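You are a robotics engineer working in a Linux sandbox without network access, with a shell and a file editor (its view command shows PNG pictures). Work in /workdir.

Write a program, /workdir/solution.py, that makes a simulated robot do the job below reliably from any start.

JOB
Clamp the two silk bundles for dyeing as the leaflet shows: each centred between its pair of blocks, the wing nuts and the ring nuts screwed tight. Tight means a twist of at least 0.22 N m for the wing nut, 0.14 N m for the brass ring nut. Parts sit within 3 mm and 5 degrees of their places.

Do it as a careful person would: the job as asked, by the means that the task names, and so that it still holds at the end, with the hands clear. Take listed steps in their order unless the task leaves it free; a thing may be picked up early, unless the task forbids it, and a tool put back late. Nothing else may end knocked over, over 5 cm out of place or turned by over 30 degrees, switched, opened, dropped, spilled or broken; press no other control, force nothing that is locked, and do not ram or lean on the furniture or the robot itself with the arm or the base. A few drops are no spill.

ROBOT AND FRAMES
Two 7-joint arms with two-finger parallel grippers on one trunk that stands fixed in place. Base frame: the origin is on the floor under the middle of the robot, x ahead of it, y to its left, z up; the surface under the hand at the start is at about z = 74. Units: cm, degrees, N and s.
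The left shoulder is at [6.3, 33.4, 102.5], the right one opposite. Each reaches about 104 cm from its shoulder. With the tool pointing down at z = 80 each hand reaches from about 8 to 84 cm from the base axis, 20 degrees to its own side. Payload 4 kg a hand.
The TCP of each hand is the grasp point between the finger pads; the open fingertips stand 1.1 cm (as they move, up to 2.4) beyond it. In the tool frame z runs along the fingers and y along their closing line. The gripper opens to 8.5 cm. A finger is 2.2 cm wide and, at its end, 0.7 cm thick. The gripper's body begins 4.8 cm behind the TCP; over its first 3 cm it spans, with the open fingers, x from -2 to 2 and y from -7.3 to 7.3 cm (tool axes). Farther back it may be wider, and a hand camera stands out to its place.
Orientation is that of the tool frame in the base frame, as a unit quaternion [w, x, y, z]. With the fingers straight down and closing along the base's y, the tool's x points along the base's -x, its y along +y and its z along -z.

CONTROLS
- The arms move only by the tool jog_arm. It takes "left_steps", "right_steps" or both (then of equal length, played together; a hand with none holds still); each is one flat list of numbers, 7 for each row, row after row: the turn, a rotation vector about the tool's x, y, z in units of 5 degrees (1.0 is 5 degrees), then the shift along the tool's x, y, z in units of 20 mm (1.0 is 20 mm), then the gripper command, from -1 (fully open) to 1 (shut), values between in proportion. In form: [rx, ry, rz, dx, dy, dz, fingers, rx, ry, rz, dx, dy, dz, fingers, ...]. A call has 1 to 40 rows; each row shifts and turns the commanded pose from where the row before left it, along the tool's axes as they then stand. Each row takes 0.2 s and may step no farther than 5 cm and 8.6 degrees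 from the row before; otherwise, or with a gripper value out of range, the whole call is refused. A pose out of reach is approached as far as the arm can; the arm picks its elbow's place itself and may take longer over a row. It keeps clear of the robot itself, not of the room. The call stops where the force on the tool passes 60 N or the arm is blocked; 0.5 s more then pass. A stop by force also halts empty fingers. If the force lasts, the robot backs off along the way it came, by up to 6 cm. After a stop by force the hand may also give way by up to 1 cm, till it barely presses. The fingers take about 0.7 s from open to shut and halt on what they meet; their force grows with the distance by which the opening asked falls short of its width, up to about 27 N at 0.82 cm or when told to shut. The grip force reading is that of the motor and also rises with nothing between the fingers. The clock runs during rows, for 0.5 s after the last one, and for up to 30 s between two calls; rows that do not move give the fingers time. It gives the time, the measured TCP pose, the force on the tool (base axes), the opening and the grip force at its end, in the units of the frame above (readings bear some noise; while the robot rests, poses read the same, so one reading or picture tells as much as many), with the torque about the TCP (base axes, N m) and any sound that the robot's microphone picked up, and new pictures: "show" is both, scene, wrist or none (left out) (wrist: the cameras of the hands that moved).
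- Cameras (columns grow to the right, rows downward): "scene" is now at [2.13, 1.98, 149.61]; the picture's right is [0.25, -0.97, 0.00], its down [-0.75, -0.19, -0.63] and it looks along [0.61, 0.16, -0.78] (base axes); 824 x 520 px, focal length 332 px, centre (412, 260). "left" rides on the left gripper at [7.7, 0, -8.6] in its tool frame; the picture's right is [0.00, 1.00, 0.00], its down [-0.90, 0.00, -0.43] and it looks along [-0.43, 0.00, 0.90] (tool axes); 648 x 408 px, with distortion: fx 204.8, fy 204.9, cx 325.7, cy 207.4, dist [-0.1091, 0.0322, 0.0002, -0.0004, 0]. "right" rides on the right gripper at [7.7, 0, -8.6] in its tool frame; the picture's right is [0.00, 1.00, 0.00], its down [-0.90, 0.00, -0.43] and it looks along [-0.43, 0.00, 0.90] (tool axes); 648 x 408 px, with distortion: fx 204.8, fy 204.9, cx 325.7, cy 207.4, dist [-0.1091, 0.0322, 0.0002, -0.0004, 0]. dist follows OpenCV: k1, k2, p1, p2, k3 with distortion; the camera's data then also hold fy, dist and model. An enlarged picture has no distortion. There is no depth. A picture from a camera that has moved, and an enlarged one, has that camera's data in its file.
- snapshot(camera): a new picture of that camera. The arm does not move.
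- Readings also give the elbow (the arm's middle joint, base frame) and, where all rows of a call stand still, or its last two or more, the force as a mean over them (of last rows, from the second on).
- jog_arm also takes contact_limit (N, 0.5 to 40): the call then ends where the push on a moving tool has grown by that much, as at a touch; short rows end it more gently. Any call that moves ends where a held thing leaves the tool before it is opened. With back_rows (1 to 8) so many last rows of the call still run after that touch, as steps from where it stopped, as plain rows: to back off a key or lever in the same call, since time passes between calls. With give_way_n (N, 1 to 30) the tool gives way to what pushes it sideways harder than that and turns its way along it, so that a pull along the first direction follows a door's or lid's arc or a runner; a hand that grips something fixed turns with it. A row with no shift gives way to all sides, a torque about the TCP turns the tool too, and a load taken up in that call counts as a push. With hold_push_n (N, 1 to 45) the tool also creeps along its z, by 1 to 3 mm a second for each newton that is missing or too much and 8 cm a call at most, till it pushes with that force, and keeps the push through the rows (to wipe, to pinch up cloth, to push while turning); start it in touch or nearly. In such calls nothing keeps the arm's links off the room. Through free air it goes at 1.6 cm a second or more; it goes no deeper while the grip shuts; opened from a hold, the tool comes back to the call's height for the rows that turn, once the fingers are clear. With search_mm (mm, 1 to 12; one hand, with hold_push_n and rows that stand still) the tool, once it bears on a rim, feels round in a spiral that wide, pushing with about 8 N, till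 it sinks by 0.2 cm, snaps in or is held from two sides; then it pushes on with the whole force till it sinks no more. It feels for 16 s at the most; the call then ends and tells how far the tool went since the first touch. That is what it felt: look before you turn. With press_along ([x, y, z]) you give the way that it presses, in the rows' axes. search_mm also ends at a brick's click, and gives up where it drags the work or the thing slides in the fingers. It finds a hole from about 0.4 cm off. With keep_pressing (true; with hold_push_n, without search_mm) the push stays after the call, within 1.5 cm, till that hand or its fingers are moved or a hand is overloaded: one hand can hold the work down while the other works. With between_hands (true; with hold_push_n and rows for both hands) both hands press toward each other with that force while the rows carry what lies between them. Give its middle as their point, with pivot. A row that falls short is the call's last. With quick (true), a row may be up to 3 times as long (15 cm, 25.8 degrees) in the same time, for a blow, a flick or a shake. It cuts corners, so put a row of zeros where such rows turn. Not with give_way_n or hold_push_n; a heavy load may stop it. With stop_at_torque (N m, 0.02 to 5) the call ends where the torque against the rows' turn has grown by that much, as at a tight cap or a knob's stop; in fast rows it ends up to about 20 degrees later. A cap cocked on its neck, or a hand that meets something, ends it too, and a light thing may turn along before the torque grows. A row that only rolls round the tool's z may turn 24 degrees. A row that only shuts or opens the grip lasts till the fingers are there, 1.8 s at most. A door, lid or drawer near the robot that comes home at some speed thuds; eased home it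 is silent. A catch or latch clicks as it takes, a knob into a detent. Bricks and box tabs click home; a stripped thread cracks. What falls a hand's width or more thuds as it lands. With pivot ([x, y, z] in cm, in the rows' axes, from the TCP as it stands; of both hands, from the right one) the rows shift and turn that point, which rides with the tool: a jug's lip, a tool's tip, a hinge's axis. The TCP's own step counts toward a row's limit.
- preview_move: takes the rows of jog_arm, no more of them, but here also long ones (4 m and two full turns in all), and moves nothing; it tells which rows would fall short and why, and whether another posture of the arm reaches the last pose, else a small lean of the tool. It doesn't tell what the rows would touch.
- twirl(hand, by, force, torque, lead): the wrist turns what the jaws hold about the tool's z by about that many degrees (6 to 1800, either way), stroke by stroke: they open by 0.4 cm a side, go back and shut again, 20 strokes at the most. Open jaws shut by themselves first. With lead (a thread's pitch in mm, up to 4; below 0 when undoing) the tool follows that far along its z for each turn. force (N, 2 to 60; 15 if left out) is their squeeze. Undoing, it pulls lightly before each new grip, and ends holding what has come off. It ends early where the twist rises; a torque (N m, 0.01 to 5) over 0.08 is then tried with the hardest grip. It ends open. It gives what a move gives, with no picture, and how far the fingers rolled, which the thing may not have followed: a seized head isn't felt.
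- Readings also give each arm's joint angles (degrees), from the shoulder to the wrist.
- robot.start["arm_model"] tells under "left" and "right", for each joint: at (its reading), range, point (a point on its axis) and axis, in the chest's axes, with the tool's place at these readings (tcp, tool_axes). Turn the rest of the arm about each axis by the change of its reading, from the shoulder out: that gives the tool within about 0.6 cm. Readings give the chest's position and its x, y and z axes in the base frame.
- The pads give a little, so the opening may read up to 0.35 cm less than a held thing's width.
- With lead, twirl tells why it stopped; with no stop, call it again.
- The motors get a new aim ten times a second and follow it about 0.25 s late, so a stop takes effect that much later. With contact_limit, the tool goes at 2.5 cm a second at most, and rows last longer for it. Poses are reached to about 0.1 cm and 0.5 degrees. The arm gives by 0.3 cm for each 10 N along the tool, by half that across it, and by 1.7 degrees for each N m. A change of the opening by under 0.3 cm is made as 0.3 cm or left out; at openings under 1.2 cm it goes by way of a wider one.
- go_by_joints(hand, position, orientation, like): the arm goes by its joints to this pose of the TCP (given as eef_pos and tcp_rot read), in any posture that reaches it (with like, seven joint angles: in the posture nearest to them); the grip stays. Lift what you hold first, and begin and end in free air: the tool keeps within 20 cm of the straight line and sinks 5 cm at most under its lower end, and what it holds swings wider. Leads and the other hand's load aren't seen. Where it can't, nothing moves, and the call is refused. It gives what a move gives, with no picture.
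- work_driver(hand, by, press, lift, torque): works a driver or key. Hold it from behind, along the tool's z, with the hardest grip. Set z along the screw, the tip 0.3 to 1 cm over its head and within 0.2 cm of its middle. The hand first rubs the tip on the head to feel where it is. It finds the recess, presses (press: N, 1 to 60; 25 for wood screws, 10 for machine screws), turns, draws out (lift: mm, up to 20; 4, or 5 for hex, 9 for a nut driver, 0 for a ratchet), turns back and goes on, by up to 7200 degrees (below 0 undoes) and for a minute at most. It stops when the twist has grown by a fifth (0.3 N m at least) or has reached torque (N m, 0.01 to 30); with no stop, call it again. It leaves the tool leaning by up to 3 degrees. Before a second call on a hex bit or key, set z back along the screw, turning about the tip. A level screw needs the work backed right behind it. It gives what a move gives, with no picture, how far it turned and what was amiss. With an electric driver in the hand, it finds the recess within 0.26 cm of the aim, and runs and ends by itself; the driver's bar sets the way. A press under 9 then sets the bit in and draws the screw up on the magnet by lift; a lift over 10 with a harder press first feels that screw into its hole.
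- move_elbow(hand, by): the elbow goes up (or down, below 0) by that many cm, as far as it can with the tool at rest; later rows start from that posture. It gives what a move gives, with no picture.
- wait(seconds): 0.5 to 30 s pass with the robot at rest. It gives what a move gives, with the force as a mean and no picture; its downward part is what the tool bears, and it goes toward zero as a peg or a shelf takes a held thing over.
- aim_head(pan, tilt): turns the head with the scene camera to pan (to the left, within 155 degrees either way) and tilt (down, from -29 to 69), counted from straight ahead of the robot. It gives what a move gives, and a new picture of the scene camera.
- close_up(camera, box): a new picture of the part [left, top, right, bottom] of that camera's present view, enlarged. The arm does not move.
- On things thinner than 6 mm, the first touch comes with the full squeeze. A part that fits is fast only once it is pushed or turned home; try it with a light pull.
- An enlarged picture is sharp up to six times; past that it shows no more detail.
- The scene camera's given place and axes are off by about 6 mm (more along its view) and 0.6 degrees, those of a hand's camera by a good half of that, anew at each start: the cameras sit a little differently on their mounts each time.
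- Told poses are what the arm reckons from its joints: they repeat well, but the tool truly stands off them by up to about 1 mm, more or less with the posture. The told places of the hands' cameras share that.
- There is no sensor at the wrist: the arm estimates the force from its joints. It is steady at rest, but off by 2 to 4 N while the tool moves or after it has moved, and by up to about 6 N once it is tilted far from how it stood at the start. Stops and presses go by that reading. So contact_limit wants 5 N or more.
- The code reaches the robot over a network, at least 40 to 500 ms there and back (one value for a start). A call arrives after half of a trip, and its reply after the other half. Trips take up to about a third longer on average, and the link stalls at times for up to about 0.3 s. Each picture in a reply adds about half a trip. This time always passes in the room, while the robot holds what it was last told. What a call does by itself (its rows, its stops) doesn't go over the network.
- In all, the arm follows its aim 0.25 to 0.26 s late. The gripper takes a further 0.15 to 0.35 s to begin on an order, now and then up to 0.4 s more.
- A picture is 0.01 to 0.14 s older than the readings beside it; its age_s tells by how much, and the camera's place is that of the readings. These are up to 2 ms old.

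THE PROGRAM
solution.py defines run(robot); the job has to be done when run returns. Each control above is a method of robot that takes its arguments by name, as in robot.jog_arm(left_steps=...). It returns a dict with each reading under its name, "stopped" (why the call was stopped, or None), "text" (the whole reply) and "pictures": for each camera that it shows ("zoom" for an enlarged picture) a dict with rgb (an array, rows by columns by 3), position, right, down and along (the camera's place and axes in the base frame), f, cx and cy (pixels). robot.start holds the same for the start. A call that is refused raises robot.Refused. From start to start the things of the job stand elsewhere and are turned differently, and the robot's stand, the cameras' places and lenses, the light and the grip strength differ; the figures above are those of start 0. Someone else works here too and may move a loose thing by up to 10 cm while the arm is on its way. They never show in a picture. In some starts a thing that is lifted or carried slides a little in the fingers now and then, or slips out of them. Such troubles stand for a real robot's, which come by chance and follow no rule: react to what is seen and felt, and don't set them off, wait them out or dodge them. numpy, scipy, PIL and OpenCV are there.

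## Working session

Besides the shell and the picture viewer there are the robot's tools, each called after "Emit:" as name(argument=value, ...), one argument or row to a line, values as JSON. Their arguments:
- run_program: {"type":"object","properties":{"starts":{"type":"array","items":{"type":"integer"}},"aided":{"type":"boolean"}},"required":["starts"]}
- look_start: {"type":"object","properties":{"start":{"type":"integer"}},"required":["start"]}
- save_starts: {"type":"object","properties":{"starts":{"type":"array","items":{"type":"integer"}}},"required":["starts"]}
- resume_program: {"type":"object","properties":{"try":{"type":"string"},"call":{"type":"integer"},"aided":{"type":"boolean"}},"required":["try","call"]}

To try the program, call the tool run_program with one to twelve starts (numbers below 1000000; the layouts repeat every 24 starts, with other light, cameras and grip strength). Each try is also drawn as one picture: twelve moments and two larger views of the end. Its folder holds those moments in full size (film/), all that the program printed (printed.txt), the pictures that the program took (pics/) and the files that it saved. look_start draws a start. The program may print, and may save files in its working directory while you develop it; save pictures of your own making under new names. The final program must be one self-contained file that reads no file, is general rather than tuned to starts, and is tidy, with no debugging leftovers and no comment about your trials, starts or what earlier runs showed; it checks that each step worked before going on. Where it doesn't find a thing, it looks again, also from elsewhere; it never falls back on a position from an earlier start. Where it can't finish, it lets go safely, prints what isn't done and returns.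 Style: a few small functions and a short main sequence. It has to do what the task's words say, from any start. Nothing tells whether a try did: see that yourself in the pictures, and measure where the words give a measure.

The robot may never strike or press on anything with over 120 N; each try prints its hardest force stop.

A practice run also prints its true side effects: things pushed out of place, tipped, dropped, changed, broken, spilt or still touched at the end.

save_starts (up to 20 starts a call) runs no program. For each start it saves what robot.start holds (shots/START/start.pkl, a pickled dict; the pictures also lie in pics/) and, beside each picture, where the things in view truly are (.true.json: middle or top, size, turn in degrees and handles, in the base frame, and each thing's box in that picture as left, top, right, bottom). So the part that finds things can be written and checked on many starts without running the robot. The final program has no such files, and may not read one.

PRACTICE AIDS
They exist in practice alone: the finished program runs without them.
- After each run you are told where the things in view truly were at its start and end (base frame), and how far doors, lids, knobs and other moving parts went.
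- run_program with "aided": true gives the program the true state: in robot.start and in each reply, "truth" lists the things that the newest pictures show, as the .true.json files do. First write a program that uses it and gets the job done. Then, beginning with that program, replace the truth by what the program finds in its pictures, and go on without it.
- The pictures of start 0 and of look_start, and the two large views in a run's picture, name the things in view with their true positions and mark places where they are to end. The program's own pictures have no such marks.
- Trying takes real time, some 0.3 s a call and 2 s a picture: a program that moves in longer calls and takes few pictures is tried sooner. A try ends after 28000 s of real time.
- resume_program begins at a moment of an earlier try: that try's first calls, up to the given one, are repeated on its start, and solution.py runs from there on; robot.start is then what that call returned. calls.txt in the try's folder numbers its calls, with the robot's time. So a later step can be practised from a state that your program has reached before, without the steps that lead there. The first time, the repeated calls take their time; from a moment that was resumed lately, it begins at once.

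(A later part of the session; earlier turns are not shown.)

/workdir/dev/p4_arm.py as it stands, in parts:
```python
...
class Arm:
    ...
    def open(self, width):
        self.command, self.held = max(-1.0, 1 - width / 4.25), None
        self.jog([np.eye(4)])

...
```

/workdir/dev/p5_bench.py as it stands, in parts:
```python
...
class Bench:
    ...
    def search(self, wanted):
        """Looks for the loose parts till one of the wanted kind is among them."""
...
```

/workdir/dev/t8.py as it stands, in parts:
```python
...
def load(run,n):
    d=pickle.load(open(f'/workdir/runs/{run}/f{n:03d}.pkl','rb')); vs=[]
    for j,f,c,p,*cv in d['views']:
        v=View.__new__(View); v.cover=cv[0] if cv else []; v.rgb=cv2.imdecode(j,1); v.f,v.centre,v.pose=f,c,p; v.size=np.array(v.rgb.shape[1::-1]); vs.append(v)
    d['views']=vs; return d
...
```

Emit:
run_program(
  starts=[241,243,244,246,248,249,250,251,253,255],
)

```text
start 241: the program ran to its end; ended at 1736 s after 1034 calls; force stops 0; side effects: none; picture: runs/021_start241/film.png
truly, at the start (base frame, cm): clamp base middle [59.5, 1.5, 82.7], turned -90.0 degrees; red round block middle [71.8, -14.6, 75.4], turned -150.0 degrees; red round block middle [64.8, -27.7, 75.4], turned -42.0 degrees; cream silk bundle middle [52.5, 19.0, 75.8], turned 93.0 degrees; clamp bar middle [72.5, 24.0, 75.5], turned 90.0 degrees; yellow square block middle [72.5, -26.0, 75.4], turned 90.0 degrees; yellow square block middle [64.0, -17.0, 75.4], turned 108.0 degrees; pink silk bundle middle [52.5, 30.2, 75.8], turned 88.0 degrees; clamp bar middle [63.0, 24.0, 75.5], turned 90.0 degrees; steel washer middle [72.5, 5.5, 75.8], turned 90.0 degrees; steel washer middle [72.5, -2.5, 75.8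], turned 90.0 degrees; wing nut middle [56.0, -15.5, 75.8], turned 90.0 degrees; brass ring nut middle [56.0, -25.5, 77.0], turned 90.0 degrees; wing nut middle [49.4, -16.2, 75.8], turned 140.0 degrees; brass ring nut middle [50.5, -25.5, 77.0], turned 90.0 degrees; blue work board middle [62.0, 1.5, 74.8], turned -90.0 degrees
truly, at the end (base frame, cm): clamp base middle [59.7, 1.3, 82.7], turned -90.0 degrees; red round block middle [59.8, 1.3, 80.0], turned -165.0 degrees; red round block middle [59.6, 1.2, 77.2], turned -12.0 degrees; cream silk bundle middle [59.7, 1.2, 78.6], turned 90.0 degrees; clamp bar middle [59.7, 1.2, 86.1], turned 90.0 degrees; yellow square block middle [59.7, 1.3, 85.0], turned 180.0 degrees; yellow square block middle [59.6, 1.5, 82.2], turned -180.0 degrees; pink silk bundle middle [59.7, 1.2, 83.6], turned 90.0 degrees; clamp bar middle [59.6, 1.3, 81.1], turned 90.0 degrees; steel washer middle [59.7, -6.3, 86.8], turned 90.0 degrees; steel washer middle [59.7, 8.8, 86.8], turned 119.0 degrees; wing nut middle [59.7, 8.8, 87.9], turned 123.0 degrees; brass ring nut middle [59.7, 8.8, 91.7], turned 90.0 degrees; wing nut middle [59.7, -6.2, 87.9], turned 31.0 degrees; brass ring nut middle [59.7, -6.2, 91.7], turned 97.0 degrees; blue tie-dyed t-shirt middle [62.2, -55.4, 77.2], its own corners (two of the hem, then the upper outer ends) [[70.1, -54.9, 74.1], [62.9, -55.9, 74.1], [57.2, -45.6, 74.1], [67.7, -63.1, 74.1]], the middle of its top edge [53.8, -53.2, 74.5], 20% lying open
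[1736s] The clamp is built and tight.
[1736s] END real 2439

start 243: the program ran to its end; ended at 1853 s after 1179 calls; force stops 0; side effects: none; picture: runs/021_start243/film.png
truly, at the start (base frame, cm): clamp base middle [64.5, 1.5, 82.7], turned -90.0 degrees; red round block middle [77.5, -16.0, 75.4], turned 90.0 degrees; red round block middle [68.0, -26.0, 75.4], turned 90.0 degrees; cream silk bundle middle [57.5, 19.0, 75.8], turned 93.0 degrees; clamp bar middle [77.5, 24.0, 75.5], turned 90.0 degrees; yellow square block middle [77.5, -26.0, 75.4], turned 90.0 degrees; yellow square block middle [68.0, -16.0, 75.4], turned 90.0 degrees; pink silk bundle middle [56.5, 28.0, 75.8], turned 179.0 degrees; clamp bar middle [68.0, 24.0, 75.5], turned 90.0 degrees; steel washer middle [77.5, 5.5, 75.8], turned 90.0 degrees; steel washer middle [77.5, -2.5, 75.8], turned 90.0 degrees; wing nut middle [60.4, -13.6, 75.8], turned 178.0 degrees; brass ring nut middle [61.0, -25.5, 77.0], turned 90.0 degrees; wing nut middle [55.5, -15.5, 75.8], turned 90.0 degrees; brass ring nut middle [55.5, -25.5, 77.0], turned 90.0 degrees; blue work board middle [67.0, 1.5, 74.8], turned -90.0 degrees
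truly, at the end (base frame, cm): clamp base middle [64.8, 1.4, 82.7], turned -89.0 degrees; red round block middle [64.9, 1.3, 80.0], turned 122.0 degrees; red round block middle [64.9, 1.3, 77.2], turned 121.0 degrees; cream silk bundle middle [64.8, 1.5, 78.6], turned 91.0 degrees; clamp bar middle [64.8, 1.4, 86.1], turned 90.0 degrees; yellow square block middle [64.9, 1.5, 82.2], turned -178.0 degrees; yellow square block middle [64.9, 1.4, 85.0], turned -180.0 degrees; pink silk bundle middle [64.8, 1.5, 83.6], turned 91.0 degrees; clamp bar middle [64.8, 1.4, 81.1], turned 91.0 degrees; steel washer middle [64.9, -6.1, 86.8], turned 65.0 degrees; steel washer middle [64.7, 8.9, 86.8], turned 108.0 degrees; wing nut middle [64.7, 8.9, 87.9], turned 109.0 degrees; brass ring nut middle [64.7, 8.9, 91.7], turned -89.0 degrees; wing nut middle [64.9, -6.1, 87.9], turned 119.0 degrees; brass ring nut middle [64.9, -6.1, 91.7], turned 90.0 degrees; blue tie-dyed t-shirt middle [67.2, -55.4, 77.2], its own corners (two of the hem, then the upper outer ends) [[75.1, -54.9, 74.1], [67.9, -55.8, 74.1], [62.3, -45.6, 74.1], [72.7, -63.1, 74.1]], the middle of its top edge [58.8, -53.2, 74.5], 20% lying open
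[1853s] The clamp is built and tight.
[1853s] END real 2486

start 244: the program ran to its end; ended at 1885 s after 1106 calls; force stops 0; side effects: none; picture: runs/021_start244/film.png
truly, at the start (base frame, cm): clamp base middle [64.5, 6.5, 82.7], turned -90.0 degrees; red round block middle [77.5, -11.0, 75.4], turned 90.0 degrees; red round block middle [69.7, -19.3, 75.4], turned -148.0 degrees; cream silk bundle middle [57.5, 24.0, 75.8], turned 93.0 degrees; clamp bar middle [77.5, 29.0, 75.5], turned 90.0 degrees; yellow square block middle [77.5, -21.0, 75.4], turned 90.0 degrees; yellow square block middle [68.0, -11.0, 75.4], turned 90.0 degrees; pink silk bundle middle [57.5, 35.2, 75.8], turned 88.0 degrees; clamp bar middle [68.0, 29.0, 75.5], turned 90.0 degrees; steel washer middle [77.5, 10.5, 75.8], turned 90.0 degrees; steel washer middle [77.5, 2.5, 75.8], turned 90.0 degrees; wing nut middle [62.1, -11.9, 75.8], turned 137.0 degrees; brass ring nut middle [61.9, -19.6, 77.0], turned -164.0 degrees; wing nut middle [55.5, -10.5, 75.8], turned 90.0 degrees; brass ring nut middle [55.5, -20.5, 77.0], turned 90.0 degrees; blue work board middle [67.0, 6.5, 74.8], turned -90.0 degrees
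truly, at the end (base frame, cm): clamp base middle [65.2, 6.5, 82.7], turned -88.0 degrees; red round block middle [65.2, 6.5, 77.2], turned 122.0 degrees; red round block middle [65.2, 6.5, 80.0], turned -71.0 degrees; cream silk bundle middle [65.2, 6.5, 78.6], turned 91.0 degrees; clamp bar middle [65.2, 6.5, 86.1], turned 91.0 degrees; yellow square block middle [65.3, 6.4, 82.2], turned -178.0 degrees; yellow square block middle [65.3, 6.6, 85.0], turned -178.0 degrees; pink silk bundle middle [65.3, 6.7, 83.6], turned -88.0 degrees; clamp bar middle [65.3, 6.6, 81.1], turned 92.0 degrees; steel washer middle [65.5, -1.0, 86.8], turned 46.0 degrees; steel washer middle [65.0, 14.0, 86.8], turned 90.0 degrees; wing nut middle [65.4, -0.9, 87.9], turned -63.0 degrees; brass ring nut middle [65.4, -1.0, 91.7], turned -89.0 degrees; wing nut middle [65.0, 14.0, 87.9], turned 82.0 degrees; brass ring nut middle [65.0, 14.0, 91.7], turned -89.0 degrees; blue tie-dyed t-shirt middle [67.2, -50.4, 77.2], its own corners (two of the hem, then the upper outer ends) [[75.1, -49.9, 74.1], [67.9, -50.8, 74.1], [62.3, -40.6, 74.1], [72.7, -58.1, 74.1]], the middle of its top edge [58.8, -48.2, 74.5], 20% lying open
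[1885s] The clamp is built and tight.
[1885s] END real 2571

start 246: the program ran to its end; ended at 2125 s after 1222 calls; force stops 0; side effects: none; picture: runs/021_start246/film.png
truly, at the start (base frame, cm): clamp base middle [64.5, 1.5, 82.7], turned -90.0 degrees; red round block middle [77.5, -16.0, 75.4], turned 90.0 degrees; red round block middle [68.0, -26.0, 75.4], turned 90.0 degrees; cream silk bundle middle [57.5, 19.0, 75.8], turned 93.0 degrees; clamp bar middle [77.5, 24.0, 75.5], turned 90.0 degrees; yellow square block middle [77.5, -26.0, 75.4], turned 90.0 degrees; yellow square block middle [70.0, -17.6, 75.4], turned -146.0 degrees; pink silk bundle middle [58.7, 31.8, 75.8], turned 67.0 degrees; clamp bar middle [68.0, 24.0, 75.5], turned 90.0 degrees; steel washer middle [77.5, 5.5, 75.8], turned 90.0 degrees; steel washer middle [77.5, -2.5, 75.8], turned 90.0 degrees; wing nut middle [61.0, -15.5, 75.8], turned 90.0 degrees; brass ring nut middle [61.0, -25.5, 77.0], turned 90.0 degrees; wing nut middle [55.5, -15.5, 75.8], turned 90.0 degrees; brass ring nut middle [55.0, -24.3, 77.0], turned -19.0 degrees; blue work board middle [67.0, 1.5, 74.8], turned -90.0 degrees
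truly, at the end (base frame, cm): clamp base middle [64.8, 1.2, 82.7], turned -90.0 degrees; red round block middle [64.9, 1.2, 80.0], turned 121.0 degrees; red round block middle [65.0, 1.1, 77.2], turned 90.0 degrees; cream silk bundle middle [64.9, 1.0, 78.6], turned 90.0 degrees; clamp bar middle [64.9, 1.2, 86.1], turned 90.0 degrees; yellow square block middle [64.9, 1.3, 82.2], turned -179.0 degrees; yellow square block middle [64.9, 1.1, 85.0], turned -90.0 degrees; pink silk bundle middle [64.9, 1.2, 83.6], turned -89.0 degrees; clamp bar middle [64.9, 1.1, 81.1], turned 90.0 degrees; steel washer middle [64.9, -6.4, 86.8], turned 90.0 degrees; steel washer middle [64.9, 8.7, 86.8], turned 135.0 degrees; wing nut middle [64.8, 8.7, 87.9], turned -90.0 degrees; brass ring nut middle [64.8, 8.6, 91.7], turned -90.0 degrees; wing nut middle [64.9, -6.3, 87.9], turned 119.0 degrees; brass ring nut middle [64.9, -6.3, 91.7], turned 90.0 degrees; blue tie-dyed t-shirt middle [67.2, -55.4, 77.2], its own corners (two of the hem, then the upper outer ends) [[75.1, -54.9, 74.1], [67.9, -55.9, 74.1], [62.2, -45.6, 74.1], [72.7, -63.1, 74.1]], the middle of its top edge [58.8, -53.2, 74.5], 20% lying open
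[459s] the fingers have not closed on the yellow block
[470s] the yellow block is not where it was
[2125s] The clamp is built and tight.
[2125s] END real 2790

start 248: the program ran to its end; ended at 339 s after 180 calls; force stops 0; side effects: none; picture: runs/021_start248/film.png
truly, at the start (base frame, cm): clamp base middle [64.5, 16.5, 82.7], turned -90.0 degrees; red round block middle [77.5, -1.0, 75.4], turned 90.0 degrees; red round block middle [69.2, -11.1, 75.4], turned 90.0 degrees; cream silk bundle middle [57.5, 34.0, 75.8], turned 93.0 degrees; clamp bar middle [76.6, 44.2, 75.5], turned 99.0 degrees; yellow square block middle [77.5, -11.0, 75.4], turned 90.0 degrees; yellow square block middle [68.0, -1.0, 75.4], turned 90.0 degrees; pink silk bundle middle [58.9, 46.0, 75.8], turned -1.0 degrees; clamp bar middle [68.0, 39.0, 75.5], turned 90.0 degrees; steel washer middle [77.5, 20.5, 75.8], turned 90.0 degrees; steel washer middle [77.5, 12.5, 75.8], turned 90.0 degrees; wing nut middle [61.0, -0.5, 75.8], turned 90.0 degrees; brass ring nut middle [61.0, -10.5, 77.0], turned 90.0 degrees; wing nut middle [55.5, -0.5, 75.8], turned 90.0 degrees; brass ring nut middle [55.5, -10.5, 77.0], turned 90.0 degrees; blue tie-dyed t-shirt middle [67.2, -40.4, 77.2], its own corners (two of the hem, then the upper outer ends) [[75.1, -39.9, 74.1], [67.9, -40.9, 74.1], [62.2, -30.6, 74.1], [72.7, -48.1, 74.1]], the middle of its top edge [58.8, -38.2, 74.5], 20% lying open
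truly, at the end (base frame, cm): clamp base middle [64.5, 16.5, 82.7], turned -90.0 degrees; red round block middle [54.4, 4.3, 75.4], turned 106.0 degrees; red round block middle [66.0, 15.7, 77.2], turned 171.0 degrees; cream silk bundle middle [57.5, 34.0, 75.8], turned 93.0 degrees; clamp bar middle [76.6, 44.2, 75.5], turned 99.0 degrees; yellow square block middle [77.5, -11.0, 75.4], turned 90.0 degrees; yellow square block middle [68.0, -1.0, 75.4], turned 90.0 degrees; pink silk bundle middle [58.9, 46.0, 75.8], turned -1.0 degrees; clamp bar middle [68.0, 39.0, 75.5], turned 90.0 degrees; steel washer middle [77.5, 20.5, 75.8], turned 90.0 degrees; steel washer middle [77.5, 12.5, 75.8], turned 90.0 degrees; wing nut middle [61.0, -0.5, 75.8], turned 90.0 degrees; brass ring nut middle [61.0, -10.5, 77.0], turned 90.0 degrees; wing nut middle [55.5, -0.5, 75.8], turned 90.0 degrees; brass ring nut middle [55.5, -10.5, 77.0], turned 90.0 degrees; blue tie-dyed t-shirt middle [67.2, -40.4, 77.2], its own corners (two of the hem, then the upper outer ends) [[75.1, -39.9, 74.1], [67.9, -40.9, 74.1], [62.2, -30.6, 74.1], [72.7, -48.1, 74.1]], the middle of its top edge [58.8, -38.2, 74.5], 20% lying open
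[95s] the red block has slipped out of the fingers
[145s] the left hand does not get to its place
[204s] the left hand does not get to its place
[260s] the left hand does not get to its place
[317s] the left hand does not get to its place
[338s] Not done: stacking blocks, bundles, bars and washers; putting on the f
[338s] END real 435

start 249: the program ran to its end; ended at 1892 s after 1148 calls; force stops 0; side effects: none; picture: runs/021_start249/film.png
truly, at the start (base frame, cm): clamp base middle [59.5, 16.5, 82.7], turned -90.0 degrees; red round block middle [72.5, -1.0, 75.4], turned 90.0 degrees; red round block middle [64.1, -11.9, 75.4], turned 41.0 degrees; cream silk bundle middle [53.6, 32.2, 75.8], turned -20.0 degrees; clamp bar middle [73.9, 33.4, 75.5], turned -99.0 degrees; yellow square block middle [74.4, -10.9, 75.4], turned -85.0 degrees; yellow square block middle [63.0, -1.0, 75.4], turned 90.0 degrees; pink silk bundle middle [52.5, 45.2, 75.8], turned 88.0 degrees; clamp bar middle [63.0, 39.0, 75.5], turned 90.0 degrees; steel washer middle [72.5, 20.5, 75.8], turned 90.0 degrees; steel washer middle [72.5, 12.5, 75.8], turned 90.0 degrees; wing nut middle [56.0, -0.5, 75.8], turned 90.0 degrees; brass ring nut middle [56.0, -10.5, 77.0], turned 90.0 degrees; wing nut middle [50.5, -0.5, 75.8], turned 90.0 degrees; brass ring nut middle [50.5, -10.5, 77.0], turned 90.0 degrees; blue work board middle [62.0, 16.5, 74.8], turned -90.0 degrees
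truly, at the end (base frame, cm): clamp base middle [59.1, 16.3, 82.7], turned -87.0 degrees; red round block middle [59.1, 16.3, 77.2], turned 77.0 degrees; red round block middle [59.1, 16.3, 80.0], turned 44.0 degrees; cream silk bundle middle [59.1, 16.3, 78.6], turned -87.0 degrees; clamp bar middle [59.2, 16.3, 86.0], turned 93.0 degrees; yellow square block middle [59.2, 16.3, 85.0], turned 2.0 degrees; yellow square block middle [59.1, 16.4, 82.2], turned 94.0 degrees; pink silk bundle middle [59.1, 16.4, 83.6], turned -87.0 degrees; clamp bar middle [59.0, 16.3, 81.1], turned -87.0 degrees; steel washer middle [59.5, 8.8, 86.8], turned 78.0 degrees; steel washer middle [58.8, 23.8, 86.8], turned 122.0 degrees; wing nut middle [58.7, 23.8, 87.9], turned 100.0 degrees; brass ring nut middle [58.7, 23.8, 91.7], turned 93.0 degrees; wing nut middle [59.4, 8.8, 87.9], turned 45.0 degrees; brass ring nut middle [59.4, 8.8, 91.7], turned 93.0 degrees; blue tie-dyed t-shirt middle [62.2, -40.4, 77.2], its own corners (two of the hem, then the upper outer ends) [[70.1, -39.9, 74.1], [62.9, -40.8, 74.1], [57.3, -30.6, 74.1], [67.7, -48.1, 74.1]], the middle of its top edge [53.8, -38.2, 74.5], 20% lying open
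[109s] the cream bundle has slid too far in the fingers
[131s] the cream bundle is not where it was
[1892s] The clamp is built and tight.
[1892s] END real 2623

start 250: the program ran to its end; ended at 855 s after 477 calls; force stops 0; side effects: none; picture: runs/021_start250/film.png
truly, at the start (base frame, cm): clamp base middle [64.5, 6.5, 82.7], turned -90.0 degrees; red round block middle [77.5, -11.0, 75.4], turned 90.0 degrees; red round block middle [68.0, -21.0, 75.4], turned 90.0 degrees; cream silk bundle middle [57.5, 24.0, 75.8], turned 93.0 degrees; clamp bar middle [77.5, 29.0, 75.5], turned 90.0 degrees; yellow square block middle [77.5, -21.0, 75.4], turned 90.0 degrees; yellow square block middle [68.0, -11.0, 75.4], turned 90.0 degrees; pink silk bundle middle [57.5, 35.2, 75.8], turned 88.0 degrees; clamp bar middle [68.0, 29.0, 75.5], turned 90.0 degrees; steel washer middle [77.5, 10.5, 75.8], turned 90.0 degrees; steel washer middle [77.5, 2.5, 75.8], turned 90.0 degrees; wing nut middle [61.0, -10.5, 75.8], turned 90.0 degrees; brass ring nut middle [61.0, -20.5, 77.0], turned 90.0 degrees; wing nut middle [55.3, -8.5, 75.8], turned -179.0 degrees; brass ring nut middle [55.5, -20.5, 77.0], turned 90.0 degrees; blue work board middle [67.0, 6.5, 74.8], turned -90.0 degrees
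truly, at the end (base frame, cm): clamp base middle [64.4, 6.2, 82.7], turned -90.0 degrees; red round block middle [64.6, 6.2, 77.2], turned 120.0 degrees; red round block middle [64.5, 6.2, 80.0], turned 120.0 degrees; cream silk bundle middle [64.4, 6.1, 78.6], turned 90.0 degrees; clamp bar middle [64.4, 6.3, 86.1], turned 91.0 degrees; yellow square block middle [64.4, 6.2, 82.2], turned -180.0 degrees; yellow square block middle [64.4, 6.1, 85.0], turned 90.0 degrees; pink silk bundle middle [64.4, 6.3, 83.6], turned -90.0 degrees; clamp bar middle [64.4, 6.2, 81.1], turned 90.0 degrees; steel washer middle [64.5, -1.3, 86.8], turned 61.0 degrees; steel washer middle [64.4, 13.8, 87.0], turned 92.0 degrees; wing nut middle [64.4, -1.3, 87.9], turned 40.0 degrees; brass ring nut middle [61.0, -20.5, 77.0], turned 90.0 degrees; wing nut middle [55.3, -8.5, 75.8], turned -179.0 degrees; brass ring nut middle [55.5, -20.5, 77.0], turned 90.0 degrees; blue tie-dyed t-shirt middle [67.2, -50.4, 77.2], its own corners (two of the hem, then the upper outer ends) [[75.1, -49.9, 74.1], [67.9, -50.8, 74.1], [62.3, -40.6, 74.1], [72.7, -58.1, 74.1]], the middle of its top edge [58.8, -48.2, 74.5], 20% lying open
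[831s] neither hand can get at the wing nut
[835s] neither hand can get at the wing nut
[838s] neither hand can get at the wing nut
[841s] neither hand can get at the wing nut
[844s] neither hand can get at the wing nut
[854s] Not done: fitting the second wing nut; tightening the first wing nut; 
[854s] END real 922

start 251: the program ran to its end; ended at 2399 s after 1325 calls; force stops 0; side effects: none; picture: runs/021_start251/film.png
truly, at the start (base frame, cm): clamp base middle [64.5, 6.5, 82.7], turned -90.0 degrees; red round block middle [77.5, -11.0, 75.4], turned 90.0 degrees; red round block middle [68.0, -20.1, 75.4], turned 81.0 degrees; cream silk bundle middle [57.5, 24.0, 75.8], turned 93.0 degrees; clamp bar middle [77.5, 29.0, 75.5], turned 90.0 degrees; yellow square block middle [77.5, -21.0, 75.4], turned 90.0 degrees; yellow square block middle [68.0, -11.0, 75.4], turned 90.0 degrees; pink silk bundle middle [56.6, 33.3, 75.8], turned 169.0 degrees; clamp bar middle [68.0, 29.0, 75.5], turned 90.0 degrees; steel washer middle [77.5, 10.5, 75.8], turned 90.0 degrees; steel washer middle [77.5, 2.5, 75.8], turned 90.0 degrees; wing nut middle [61.0, -10.5, 75.8], turned 90.0 degrees; brass ring nut middle [61.0, -20.5, 77.0], turned 90.0 degrees; wing nut middle [54.7, -11.6, 75.8], turned -97.0 degrees; brass ring nut middle [55.5, -20.5, 77.0], turned 90.0 degrees; blue work board middle [67.0, 6.5, 74.8], turned -90.0 degrees
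truly, at the end (base frame, cm): clamp base middle [65.4, 5.8, 82.7], turned -89.0 degrees; red round block middle [65.4, 5.8, 77.2], turned 121.0 degrees; red round block middle [65.4, 5.5, 79.9], turned 110.0 degrees; cream silk bundle middle [65.5, 5.8, 78.5], turned 90.0 degrees; clamp bar middle [65.4, 5.8, 80.9], turned 90.0 degrees; yellow square block middle [65.3, 5.7, 82.0], turned -180.0 degrees; yellow square block middle [65.2, 5.9, 84.8], turned 90.0 degrees; pink silk bundle middle [65.3, 6.0, 83.4], turned 89.0 degrees; clamp bar middle [65.3, 5.9, 85.9], turned 91.0 degrees; steel washer middle [65.4, -1.6, 86.7], turned 90.0 degrees; steel washer middle [65.3, 13.4, 86.6], turned 86.0 degrees; wing nut middle [65.3, 13.3, 87.7], turned -134.0 degrees; brass ring nut middle [65.3, 13.3, 91.7], turned -89.0 degrees; wing nut middle [65.5, -1.7, 87.8], turned -89.0 degrees; brass ring nut middle [65.5, -1.7, 91.7], turned 91.0 degrees; blue tie-dyed t-shirt middle [67.2, -50.4, 77.2], its own corners (two of the hem, then the upper outer ends) [[75.1, -49.9, 74.1], [67.9, -50.8, 74.1], [62.3, -40.6, 74.1], [72.7, -58.1, 74.1]], the middle of its top edge [58.8, -48.2, 74.5], 20% lying open
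[124s] the cream bundle has slid too far in the fingers
[267s] the clamp bar has slipped out of the fingers
[2399s] The clamp is built and tight.
[2399s] END real 3684

start 253: the program ran to its end; ended at 1571 s after 908 calls; force stops 0; side effects: none; picture: runs/021_start253/film.png
truly, at the start (base frame, cm): clamp base middle [59.5, 11.5, 82.7], turned -90.0 degrees; red round block middle [72.5, -6.0, 75.4], turned 90.0 degrees; red round block middle [63.0, -16.0, 75.4], turned 90.0 degrees; cream silk bundle middle [52.5, 29.0, 75.8], turned 93.0 degrees; clamp bar middle [72.5, 34.0, 75.5], turned 90.0 degrees; yellow square block middle [74.3, -14.2, 75.4], turned -40.0 degrees; yellow square block middle [64.3, -5.7, 75.4], turned 143.0 degrees; pink silk bundle middle [52.5, 40.2, 75.8], turned 88.0 degrees; clamp bar middle [63.0, 34.0, 75.5], turned 90.0 degrees; steel washer middle [72.5, 15.5, 75.8], turned 90.0 degrees; steel washer middle [72.5, 7.5, 75.8], turned 90.0 degrees; wing nut middle [55.6, -3.5, 75.8], turned -58.0 degrees; brass ring nut middle [56.0, -15.5, 77.0], turned 90.0 degrees; wing nut middle [50.5, -5.5, 75.8], turned 90.0 degrees; brass ring nut middle [50.5, -15.5, 77.0], turned 90.0 degrees; blue work board middle [62.0, 11.5, 74.8], turned -90.0 degrees
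truly, at the end (base frame, cm): clamp base middle [59.6, 12.0, 82.7], turned -89.0 degrees; red round block middle [59.6, 12.0, 80.0], turned 91.0 degrees; red round block middle [59.6, 12.0, 77.2], turned 124.0 degrees; cream silk bundle middle [59.6, 11.9, 78.6], turned 91.0 degrees; clamp bar middle [59.7, 12.0, 86.1], turned -89.0 degrees; yellow square block middle [59.7, 12.0, 82.2], turned 91.0 degrees; yellow square block middle [59.7, 11.9, 85.0], turned -179.0 degrees; pink silk bundle middle [59.6, 12.0, 83.6], turned -90.0 degrees; clamp bar middle [59.7, 12.0, 81.1], turned -89.0 degrees; steel washer middle [59.8, 4.5, 86.8], turned 76.0 degrees; steel washer middle [59.6, 19.6, 86.8], turned 89.0 degrees; wing nut middle [59.6, 19.5, 87.9], turned -18.0 degrees; brass ring nut middle [60.2, 16.4, 87.4], turned -28.0 degrees; wing nut middle [59.7, 4.5, 87.9], turned 40.0 degrees; brass ring nut middle [59.7, 4.5, 91.8], turned 116.0 degrees; blue tie-dyed t-shirt middle [62.2, -45.4, 77.2], its own corners (two of the hem, then the upper outer ends) [[70.1, -44.9, 74.1], [62.9, -45.9, 74.1], [57.2, -35.6, 74.1], [67.7, -53.1, 74.1]], the middle of its top edge [53.8, -43.2, 74.5], 20% lying open
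[264s] the fingers have not closed on the yellow block
[274s] the yellow block is not where it was
[1534s] the ring nut is not to be seen on its rod
[1547s] the ring nut is not to be seen on its rod
[1560s] the ring nut is not to be seen on its rod
[1570s] Not done: fitting the second ring nut
[1570s] END real 2125

start 255: the program ran to its end; ended at 2058 s after 1099 calls; force stops 0; side effects: none; picture: runs/021_start255/film.png
truly, at the start (base frame, cm): clamp base middle [59.5, 1.5, 82.7], turned -90.0 degrees; red round block middle [72.5, -16.0, 75.4], turned 90.0 degrees; red round block middle [63.0, -26.0, 75.4], turned 90.0 degrees; cream silk bundle middle [52.8, 20.9, 75.8], turned -162.0 degrees; clamp bar middle [78.4, 29.6, 75.5], turned 177.0 degrees; yellow square block middle [72.5, -26.0, 75.4], turned 90.0 degrees; yellow square block middle [63.5, -17.2, 75.4], turned -170.0 degrees; pink silk bundle middle [52.5, 30.2, 75.8], turned 88.0 degrees; clamp bar middle [63.0, 24.0, 75.5], turned 90.0 degrees; steel washer middle [72.5, 5.5, 75.8], turned 90.0 degrees; steel washer middle [72.5, -2.5, 75.8], turned 90.0 degrees; wing nut middle [56.0, -15.5, 75.8], turned 90.0 degrees; brass ring nut middle [56.0, -25.5, 77.0], turned 90.0 degrees; wing nut middle [50.5, -15.5, 75.8], turned 90.0 degrees; brass ring nut middle [50.5, -25.5, 77.0], turned 90.0 degrees; blue work board middle [62.0, 1.5, 74.8], turned -90.0 degrees
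truly, at the end (base frame, cm): clamp base middle [59.9, 1.2, 82.7], turned -90.0 degrees; red round block middle [60.0, 1.2, 80.0], turned 58.0 degrees; red round block middle [60.0, 1.3, 77.2], turned 120.0 degrees; cream silk bundle middle [60.0, 1.3, 78.6], turned 90.0 degrees; clamp bar middle [59.9, 1.2, 86.1], turned 89.0 degrees; yellow square block middle [59.9, 1.2, 85.0], turned 180.0 degrees; yellow square block middle [59.9, 1.3, 82.2], turned -89.0 degrees; pink silk bundle middle [59.9, 1.1, 83.6], turned 90.0 degrees; clamp bar middle [60.0, 1.2, 81.1], turned 90.0 degrees; steel washer middle [59.8, -6.4, 86.8], turned 89.0 degrees; steel washer middle [60.1, 8.7, 86.8], turned 178.0 degrees; wing nut middle [60.0, 8.7, 87.9], turned 150.0 degrees; brass ring nut middle [60.0, 8.7, 91.7], turned 89.0 degrees; wing nut middle [59.9, -6.3, 87.9], turned 49.0 degrees; brass ring nut middle [59.9, -6.3, 91.7], turned 89.0 degrees; blue tie-dyed t-shirt middle [62.2, -55.4, 77.2], its own corners (two of the hem, then the upper outer ends) [[70.1, -54.9, 74.1], [62.9, -55.8, 74.1], [57.3, -45.6, 74.1], [67.7, -63.1, 74.1]], the middle of its top edge [53.8, -53.2, 74.5], 20% lying open
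[2058s] The clamp is built and tight.
[2058s] END real 2785
```

```bash
cd /workdir; for s in 241 243 244 246 249 251 253 255; do echo "== $s"; grep -B3 "twist_home -> True" runs/021_start$s/log.txt | grep "regrip\|True" | awk '{ if ($3=="regrip") printf "%s n%s h%s w%s |", $1,$5,$7,$9; else { printf " steps %d:", NF-5; for(i=(NF-5>6?NF-5:6);i<=NF;i++) printf " %s",$i; print ""} }'; done
```

```text
== 241
[995s n11 h0.084 w1.58 | steps 13: 0.13/1.49 0.30/1.49 0.22/1.49 0.30/1.52 0.44/1.52 0.77/1.52
[1056s n10 h-0.014 w1.58 | steps 4: 0.21/1.55 0.19/1.52 1.05/1.55 1.24/1.58
[1400s n12 h0.040 w0.69 | steps 3: 0.12/0.69 0.39/0.73 0.45/0.73
[1711s n13 h0.176 w0.69 | steps 6: 0.13/0.69 0.02/0.69 0.17/0.69 0.24/0.73 0.65/0.73 1.01/0.82
== 243
[1020s n11 h0.077 w1.59 | steps 15: 0.13/1.48 0.25/1.48 0.43/1.48 0.30/1.48 0.45/1.48 0.45/1.48
[1082s n10 h0.019 w1.59 | steps 4: -0.03/1.55 0.04/1.48 0.45/1.52 0.45/1.52
[1442s n12 h-0.125 w0.67 | steps 5: 0.15/0.67 0.25/0.67 0.36/0.70 0.91/0.89 0.99/1.04
[1820s n13 h0.209 w0.67 | steps 14: 0.11/0.67 0.07/0.67 0.16/0.67 0.24/0.70 0.61/0.70 0.94/0.85
== 244
[1034s n11 h0.062 w1.61 | steps 18: 0.35/1.51 0.32/1.51 0.32/1.51 0.38/1.56 0.51/1.56 0.51/1.61
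[1105s n10 h0.015 w1.61 | steps 5: -0.05/1.56 -0.01/1.48 0.36/1.56 0.46/1.56 0.39/1.61
[1484s n12 h-0.030 w0.73 | steps 5: -0.06/0.68 0.18/0.73 0.11/0.73 0.44/0.81 0.50/0.96
[1851s n13 h0.239 w0.68 | steps 15: -0.02/0.68 -0.02/0.68 -0.01/0.68 -0.01/0.73 0.28/0.73 0.48/0.99
== 246
[1216s n11 h0.084 w1.6 | steps 17: 0.43/1.48 0.32/1.52 0.25/1.52 0.29/1.52 0.45/1.52 0.51/1.52
[1290s n10 h0.009 w1.6 | steps 4: 0.12/1.56 -0.07/1.48 0.52/1.52 0.53/1.52
[1674s n12 h-0.127 w0.68 | steps 4: -0.01/0.68 0.28/0.72 0.03/0.72 0.81/1.00
[2091s n13 h0.178 w0.68 | steps 14: -0.08/0.68 -0.06/0.68 -0.01/0.68 0.12/0.72 0.16/0.72 0.73/1.00
== 249
[1076s n11 h0.065 w1.6 | steps 19: 0.15/1.48 0.03/1.48 0.34/1.48 0.36/1.51 0.43/1.51 0.71/1.56
[1144s n10 h0.005 w1.6 | steps 4: -0.10/1.56 -0.09/1.51 0.73/1.56 1.06/1.60
[1525s n12 h0.019 w0.68 | steps 14: -0.07/0.68 -0.03/0.68 0.01/0.68 0.10/0.72 0.84/0.92 1.01/1.08
[1857s n13 h0.164 w0.68 | steps 16: -0.13/0.68 -0.08/0.68 0.04/0.68 0.18/0.72 0.70/0.76 0.78/0.89
== 251
[1336s n11 h-0.175 w1.6 | steps 6: -0.08/1.57 -0.04/1.52 -0.04/1.47 -0.16/1.47 0.14/1.52 0.92/1.92
[1482s n10 h-0.130 w1.6 | steps 10: 0.02/1.47 0.03/1.47 0.08/1.47 0.06/1.47 0.98/1.76 1.01/1.95
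[1918s n12 h-0.102 w0.67 | steps 5: 0.11/0.67 0.02/0.72 0.24/0.72 0.51/0.88 0.47/1.04
[2359s n13 h0.075 w0.67 | steps 16: -0.10/0.67 -0.07/0.72 0.00/0.72 0.11/0.72 0.37/1.04 0.50/1.20
== 253
[1109s n11 h0.084 w1.58 | steps 11: 0.20/1.51 0.58/1.48 0.14/1.48 0.35/1.48 0.67/1.48 0.40/1.48
[1164s n10 h0.002 w1.58 | steps 4: 0.40/1.55 0.35/1.55 0.53/1.48 0.59/1.51
[1470s n12 h0.186 w0.68 | steps 11: 0.49/0.68 0.28/0.68 0.23/0.68 0.28/0.68 0.40/0.68 0.41/0.68
== 255
[1169s n11 h0.075 w1.6 | steps 13: 0.25/1.52 0.35/1.52 0.35/1.52 0.33/1.52 0.41/1.52 0.50/1.52
[1239s n10 h-0.018 w1.6 | steps 4: 0.11/1.56 0.13/1.48 0.84/1.60 0.75/1.60
[1652s n12 h-0.047 w0.72 | steps 4: 0.24/0.68 0.37/0.72 0.50/0.72 0.68/0.87
[2031s n13 h0.021 w0.68 | steps 5: 0.01/0.68 0.01/0.68 0.26/0.72 0.28/0.72 0.63/1.06
```

```bash
cd /workdir; grep "regrip -> 1[01]\|twist_home ->\|in base\|###" runs/021_start251/log.txt | sed 's/  */ /g; s/real.*//; s/0\.\([0-9][0-9]\)\//.\1\//g' | awk '{t=substr($1,2)+0; if(t<1520 && (t<720 || $0 !~ /in base/))print}' | cut -c1-230
```

```text
[58s c21] measure -> in base -17.38 -12.92 0.16 r -0.0 0.3 -90.1
[96s c47] measure -> in base -0.04 0.00 1.87 r 0.0 -0.0 -60.0
[110s c53] measure -> in base 17.37 6.92 0.06 r -0.3 -0.1 3.2
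[124s c62] ### Trouble: the cream bundle has slid too far in the fingers
[149s c73] measure -> in base 14.93 7.81 0.01 r 0.0 0.1 134.6
[185s c96] measure -> in base -0.06 -0.06 2.90 r -0.0 0.0 -0.5
[199s c102] measure -> in base -26.47 -3.29 0.12 r -0.1 0.9 -90.2
[235s c127] measure -> in base -0.06 0.04 4.44 r -0.0 -0.0 -60.0
[251s c133] measure -> in base 22.32 -3.57 0.15 r 0.1 -0.3 0.1
[267s c145] ### Trouble: the clamp bar has slipped out of the fingers
[279s c151] measure -> in base 22.32 -13.10 0.17 r 0.1 -0.3 0.1
[318s c178] measure -> in base -0.00 -0.06 5.65 r 0.0 -0.0 -0.2
[334s c184] measure -> in base -27.37 -12.82 0.03 r -0.0 -0.4 -90.1
[369s c206] measure -> in base -0.03 0.09 6.60 r -0.0 -0.0 0.3
[385s c212] measure -> in base 26.68 7.80 0.11 r -0.6 0.2 79.4
[426s c242] measure -> in base 0.10 0.02 7.80 r 0.0 -0.0 0.6
[440s c248] measure -> in base -17.34 -3.35 0.11 r -0.1 -0.2 -90.1
[471s c270] measure -> in base 0.02 0.07 9.60 r -0.0 -0.0 -89.6
[496s c279] measure -> in base 22.36 -3.59 0.16 r -0.1 -0.3 0.2
[530s c304] measure -> in base -0.01 0.06 10.64 r 0.0 -0.0 0.1
[540s c308] measure -> in base 3.96 -12.95 0.82 r 0.8 0.4 -90.1
[572s c333] measure -> in base -7.52 0.03 11.73 r 0.0 0.0 -90.0
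[580s c337] measure -> in base -4.05 -12.94 0.77 r 1.5 1.1 -90.3
[607s c357] measure -> in base 7.54 0.01 11.74 r -0.0 0.0 -90.0
[622s c363] measure -> in base -17.90 9.93 0.01 r 0.2 0.4 -7.4
[663s c389] measure -> in base -7.55 -0.00 12.64 r 0.0 -0.0 -137.6
[671s c394] regrip -> 10 height 0.582 w 1.6 
[683s c399] measure -> in base -7.55 -0.00 12.58 r -0.0 0.0 39.7
[690s c403] regrip -> 10 height 0.522 w 1.6 
[703s c408] measure -> in base -7.55 -0.00 12.51 r 0.0 -0.0 -139.0
[712s c414] regrip -> 10 height 0.446 w 1.6 
[731s c422] regrip -> 10 height 0.388 w 1.6 
[750s c431] regrip -> 10 height 0.325 w 1.6 
[772s c442] regrip -> 10 height 0.262 w 1.6 
[792s c452] regrip -> 10 height 0.194 w 1.6 
[812s c461] regrip -> 10 height 0.138 w 1.6 
[831s c469] regrip -> 10 height 0.070 w 1.6 
[853s c480] regrip -> 10 height 0.010 w 1.6 
[916s c514] regrip -> 11 height 0.635 w 1.6 
[938s c525] regrip -> 11 height 0.572 w 1.6 
[957s c534] regrip -> 11 height 0.504 w 1.6 
[977s c543] regrip -> 11 height 0.451 w 1.6 
[996s c551] regrip -> 11 height 0.377 w 1.6 
[1019s c562] regrip -> 11 height 0.325 w 1.6 
[1041s c572] regrip -> 11 height 0.259 w 1.6 
[1059s c580] regrip -> 11 height 0.197 w 1.6 
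[1088s c597] regrip -> 11 height 0.207 w 1.6 
[1113s c615] twist_home -> False -.07/1.60 -.26/1.60 -.01/1.60 -.07/1.60 -.11/1.60 -.03/1.60 -.08/1.60 -.08/1.60 -.16/1.60 -.03/1.60 -.03/1.60 -.02/1.60 -.11/1.60 -.22/1.60 .02/1.60 -.09/1.60 -.13/1.57 -.14/1.47
[1130s c625] regrip -> 11 height 0.130 w 1.6 
[1159s c646] twist_home -> False -.13/1.60 -.26/1.60 -.14/1.60 -.15/1.60 .01/1.60 -.07/1.60 -.02/1.60 -.08/1.60 -.08/1.60 -.09/1.60 -.09/1.60 -.06/1.60 -.05/1.60 -.14/1.60 -.08/1.60 -.08/1.60 -.14/1.60 -.01/1.60 -.10/1.60 -.12/1.6
[1175s c656] regrip -> 11 height 0.061 w 1.6 
[1200s c674] twist_home -> False -.07/1.60 -.03/1.60 -.12/1.60 -.25/1.60 -.12/1.60 .01/1.60 -.09/1.60 -.12/1.60 -.21/1.60 -.14/1.60 -.05/1.60 -.02/1.60 -.09/1.60 -.17/1.60 -.11/1.60 -.03/1.60 -.02/1.60 -.01/1.60
[1215s c682] regrip -> 11 height -0.002 w 1.6 
[1240s c700] twist_home -> False .01/1.60 -.12/1.60 -.15/1.60 -.06/1.60 -.12/1.60 -.12/1.60 -.17/1.60 -.17/1.60 -.06/1.60 -.01/1.60 -.13/1.60 -.06/1.60 -.13/1.60 .06/1.60 .05/1.60 -.08/1.60 -.04/1.60 -.08/1.60
[1253s c707] regrip -> 11 height -0.043 w 1.6 
[1278s c725] twist_home -> False -.13/1.60 -.14/1.60 -.14/1.60 -.06/1.60 -.06/1.60 -.07/1.60 -.03/1.60 -.30/1.60 -.17/1.60 -.07/1.60 -.01/1.60 -.05/1.60 -.22/1.52 -.10/1.47 -.09/1.47 -.03/1.47 .01/1.47 -.03/1.47
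[1294s c735] regrip -> 11 height -0.126 w 1.6 
[1323s c756] twist_home -> False -.08/1.60 .02/1.60 -.13/1.60 .02/1.60 -.21/1.60 -.18/1.52 -.08/1.47 .04/1.47 .06/1.47 -.10/1.47 -.10/1.47 -.09/1.47 -.07/1.47 -.10/1.47 -.14/1.47 -.01/1.47 -.14/1.47 -.07/1.47 -.10/1.47 .01/1.47 -.
[1336s c762] regrip -> 11 height -0.175 w 1.6 
[1344s c768] twist_home -> True -.08/1.57 -.04/1.52 -.04/1.47 -.16/1.47 .14/1.52 .92/1.92
[1396s c793] regrip -> 10 height 0.022 w 1.6 
[1424s c812] twist_home -> False -.01/1.60 .02/1.60 .05/1.60 .12/1.60 .09/1.60 .02/1.60 .08/1.60 .03/1.60 -.07/1.57 .07/1.47 .10/1.47 .09/1.47 .03/1.47 .10/1.47 .04/1.47 -.02/1.47 .12/1.47 .09/1.47 -.01/1.47
[1438s c818] regrip -> 10 height -0.071 w 1.6 
[1466s c838] twist_home -> False .10/1.60 -.04/1.60 .04/1.52 .08/1.47 .03/1.47 .16/1.47 .10/1.47 .09/1.47 .01/1.47 .02/1.47 .15/1.47 .04/1.47 .10/1.47 .01/1.47 -.01/1.47 .17/1.47 .11/1.47 .01/1.47 .01/1.47 .07/1.47
[1482s c848] regrip -> 10 height -0.130 w 1.6 
[1496s c858] twist_home -> True .07/1.60 -.06/1.57 -.03/1.47 .01/1.47 .02/1.47 .03/1.47 .08/1.47 .06/1.47 .98/1.76 1.01/1.95
```

```bash
cd /workdir; for s in 241 243 244 246 249 250 251 253 255; do echo -n "$s: "; grep "in base" runs/021_start$s/log.txt | awk '{ if (($7)^2+($8)^2<1 || ($9>11.3 && $9<12 && n<2)) {printf "(%s %s %s) ", $7,$8,$9; if($9>11.3)n++} }'; echo; done; for s in 241 243 244 246 249 251 253 255; do echo -n "$s: "; grep "regrip -> 1[01]" runs/021_start$s/log.txt | awk '{if($5!=p) printf "| n%s ",$5; p=$5; printf "%.2f ",$7}'; echo; done
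```

```text
241: (-0.03 0.04 1.56) (-0.08 0.05 2.64) (0.03 -0.04 4.45) (0.04 0.04 5.66) (0.10 0.03 6.87) (0.12 0.06 7.71) (-0.04 -0.04 7.76) (0.10 0.05 9.64) (-0.01 0.00 10.60) (-7.57 0.04 11.75) (7.60 0.08 11.71) 
243: (-0.09 0.16 1.78) (0.09 0.00 1.62) (-0.18 0.00 2.93) (-0.01 -0.01 2.66) (-0.01 -0.06 4.40) (0.01 -0.05 5.70) (0.07 0.05 6.54) (0.07 -0.05 7.82) (0.04 -0.07 9.55) (-0.05 -0.03 10.65) (-7.58 0.02 11.74) (7.54 0.03 11.75) 
244: (-0.07 0.03 1.54) (-0.03 0.04 2.93) (0.03 0.02 4.42) (-0.10 -0.04 5.67) (-0.06 0.03 6.61) (0.08 -0.06 7.86) (-0.13 0.00 9.55) (0.06 -0.01 9.39) (-0.01 -0.00 10.67) (-7.59 -0.03 11.76) (7.44 0.02 11.75) 
246: (-0.07 0.12 1.77) (-0.01 -0.04 1.60) (-0.11 -0.01 2.91) (-0.06 0.11 4.48) (0.07 0.05 4.46) (-0.05 0.01 5.63) (0.06 0.12 6.66) (0.01 0.11 6.65) (0.16 -0.06 7.76) (0.16 -0.03 7.79) (0.08 -0.09 7.79) (0.06 0.04 9.61) (0.04 -0.03 10.55) (-7.55 -0.03 11.77) (7.58 0.02 11.67) 
249: (-0.03 -0.05 1.72) (-0.09 -0.04 2.96) (-0.03 0.05 4.41) (-0.07 0.08 5.71) (-0.04 0.00 6.60) (-0.03 0.06 7.80) (-0.01 0.14 9.55) (-0.01 -0.00 9.43) (-0.07 -0.07 10.66) (-7.59 0.06 11.74) (7.54 0.04 11.75) 
250: (0.03 -0.07 1.91) (-0.11 -0.01 2.89) (-0.01 0.00 4.41) (0.02 -0.02 5.60) (0.16 0.01 6.56) (-0.04 0.03 6.58) (0.06 -0.03 7.76) (-0.06 0.05 9.40) (0.00 -0.01 10.49) (-7.48 0.03 11.72) (7.58 0.03 11.75) 
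251: (-0.04 0.00 1.87) (-0.06 -0.06 2.90) (-0.06 0.04 4.44) (-0.00 -0.06 5.65) (-0.03 0.09 6.60) (0.10 0.02 7.80) (0.02 0.07 9.60) (-0.01 0.06 10.64) (-7.52 0.03 11.73) (7.54 0.01 11.74) 
253: (-0.01 -0.01 1.53) (-0.06 0.07 2.93) (0.04 0.11 4.48) (0.03 -0.02 5.67) (0.05 -0.03 6.62) (0.12 0.05 7.79) (0.04 0.04 7.81) (-0.05 0.06 9.44) (-0.00 -0.03 10.67) (-7.51 0.05 11.71) (7.49 0.01 11.74) 
255: (0.01 0.07 1.56) (0.04 -0.11 2.93) (0.06 -0.06 2.92) (-0.03 0.03 4.46) (0.03 -0.02 5.65) (0.05 0.08 6.65) (0.15 -0.05 7.80) (-0.01 0.03 7.78) (0.06 0.00 9.65) (-0.00 0.01 10.63) (-7.54 0.02 11.70) (7.55 -0.01 11.78) 
241: | n10 0.62 0.55 0.49 0.43 0.35 0.31 0.24 0.17 0.10 0.04 -0.01 | n11 0.63 0.57 0.50 0.44 0.37 0.32 0.26 0.20 0.22 0.12 0.08 | n10 -0.01 
243: | n10 0.57 0.52 0.45 0.39 0.32 0.26 0.20 0.15 0.07 0.01 | n11 0.63 0.58 0.52 0.44 0.38 0.33 0.25 0.20 0.20 0.13 0.08 | n10 0.02 
244: | n10 0.58 0.52 0.45 0.39 0.33 0.27 0.19 0.13 0.06 0.01 | n11 0.63 0.57 0.50 0.44 0.37 0.32 0.25 0.18 0.20 0.12 0.06 | n10 0.01 
246: | n10 0.58 0.52 0.45 0.40 0.32 0.26 0.19 0.13 0.07 0.01 | n11 0.62 0.57 0.50 0.45 0.37 0.32 0.25 0.20 0.20 0.12 0.08 | n10 0.01 
249: | n10 0.62 0.56 0.49 0.43 0.36 0.31 0.24 0.17 0.10 0.06 -0.01 | n11 0.62 0.57 0.50 0.44 0.38 0.31 0.25 0.20 0.20 0.13 0.07 | n10 0.01 
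251: | n10 0.58 0.52 0.45 0.39 0.33 0.26 0.19 0.14 0.07 0.01 | n11 0.64 0.57 0.50 0.45 0.38 0.33 0.26 0.20 0.21 0.13 0.06 -0.00 -0.04 -0.13 -0.17 | n10 0.02 -0.07 -0.13 
253: | n10 0.62 0.56 0.49 0.42 0.36 0.31 0.23 0.18 0.11 0.06 -0.01 | n11 0.63 0.58 0.52 0.44 0.38 0.33 0.26 0.21 0.20 0.13 0.08 | n10 0.00 
255: | n10 0.61 0.56 0.48 0.43 0.36 0.30 0.23 0.18 0.10 0.04 -0.01 | n11 0.62 0.57 0.50 0.44 0.37 0.31 0.24 0.20 0.19 0.12 0.07 | n10 -0.02 
```

```bash
cd /workdir; for s in 251 244; do grep -A1 "tighten STATE" runs/021_start$s/log.txt | grep fit | cut -c1-120; done; python3 - <<'EOF'
import pickle,cv2,numpy as np,subprocess,re
ims=[]
for s in 251,244:
    L=open(f'/workdir/runs/021_start{s}/log.txt').read().split('\n')
    ns=[int(re.search(r'fit(\d+)',L[i+1])[1]) for i,l in enumerate(L) if 'tighten STATE' in l]
    row=[]
    for n in ns[0],ns[3]:
        d=pickle.load(open(f'/workdir/runs/021_start{s}/f{n:03d}.pkl','rb'))
        im=cv2.imdecode(d['views'][0][0],1)[...,::-1]; row.append(cv2.resize(im,(800,506)))
    ims.append(np.hstack(row))
cv2.imwrite('/tmp/m.png',np.vstack(ims))
EOF
```

```text
[1071s c584]   fit226 base s=0.45 at [64.75  6.14 74.85] y90.9 t0.2 d -0.13 0.29 -0.07 r -0.2 0.1 0.1
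[1733s c973]   fit343 base s=0.48 at [65.07  5.87 74.88] y92.3 t0.3 d 0.01 -0.05 0.02 r 0.1 0.3 0.2
[2251s c1234]   fit443 base s=0.43 at [65.26  5.85 74.87] y90.7 t0.1 d -0.11 0.28 0.00 r -0.1 -0.0 -0.0
[940s c556]   fit219 base s=0.44 at [64.8   6.19 74.91] y91.6 t0.2 d -0.16 -0.16 0.08 r -0.2 -0.0 0.0
[1321s c782]   fit299 base s=0.50 at [65.05  6.3  74.83] y92.8 t0.2 d -0.06 0.16 -0.04 r 0.1 0.1 0.1
[1834s c1072]   fit411 base s=0.46 at [65.16  6.35 74.91] y91.7 t0.2 d -0.22 -0.20 0.13 r -0.2 0.1 -0.2Traceback (most recent call last):
  File "<stdin>", line 7, in <module>
IndexError: list index out of range
```

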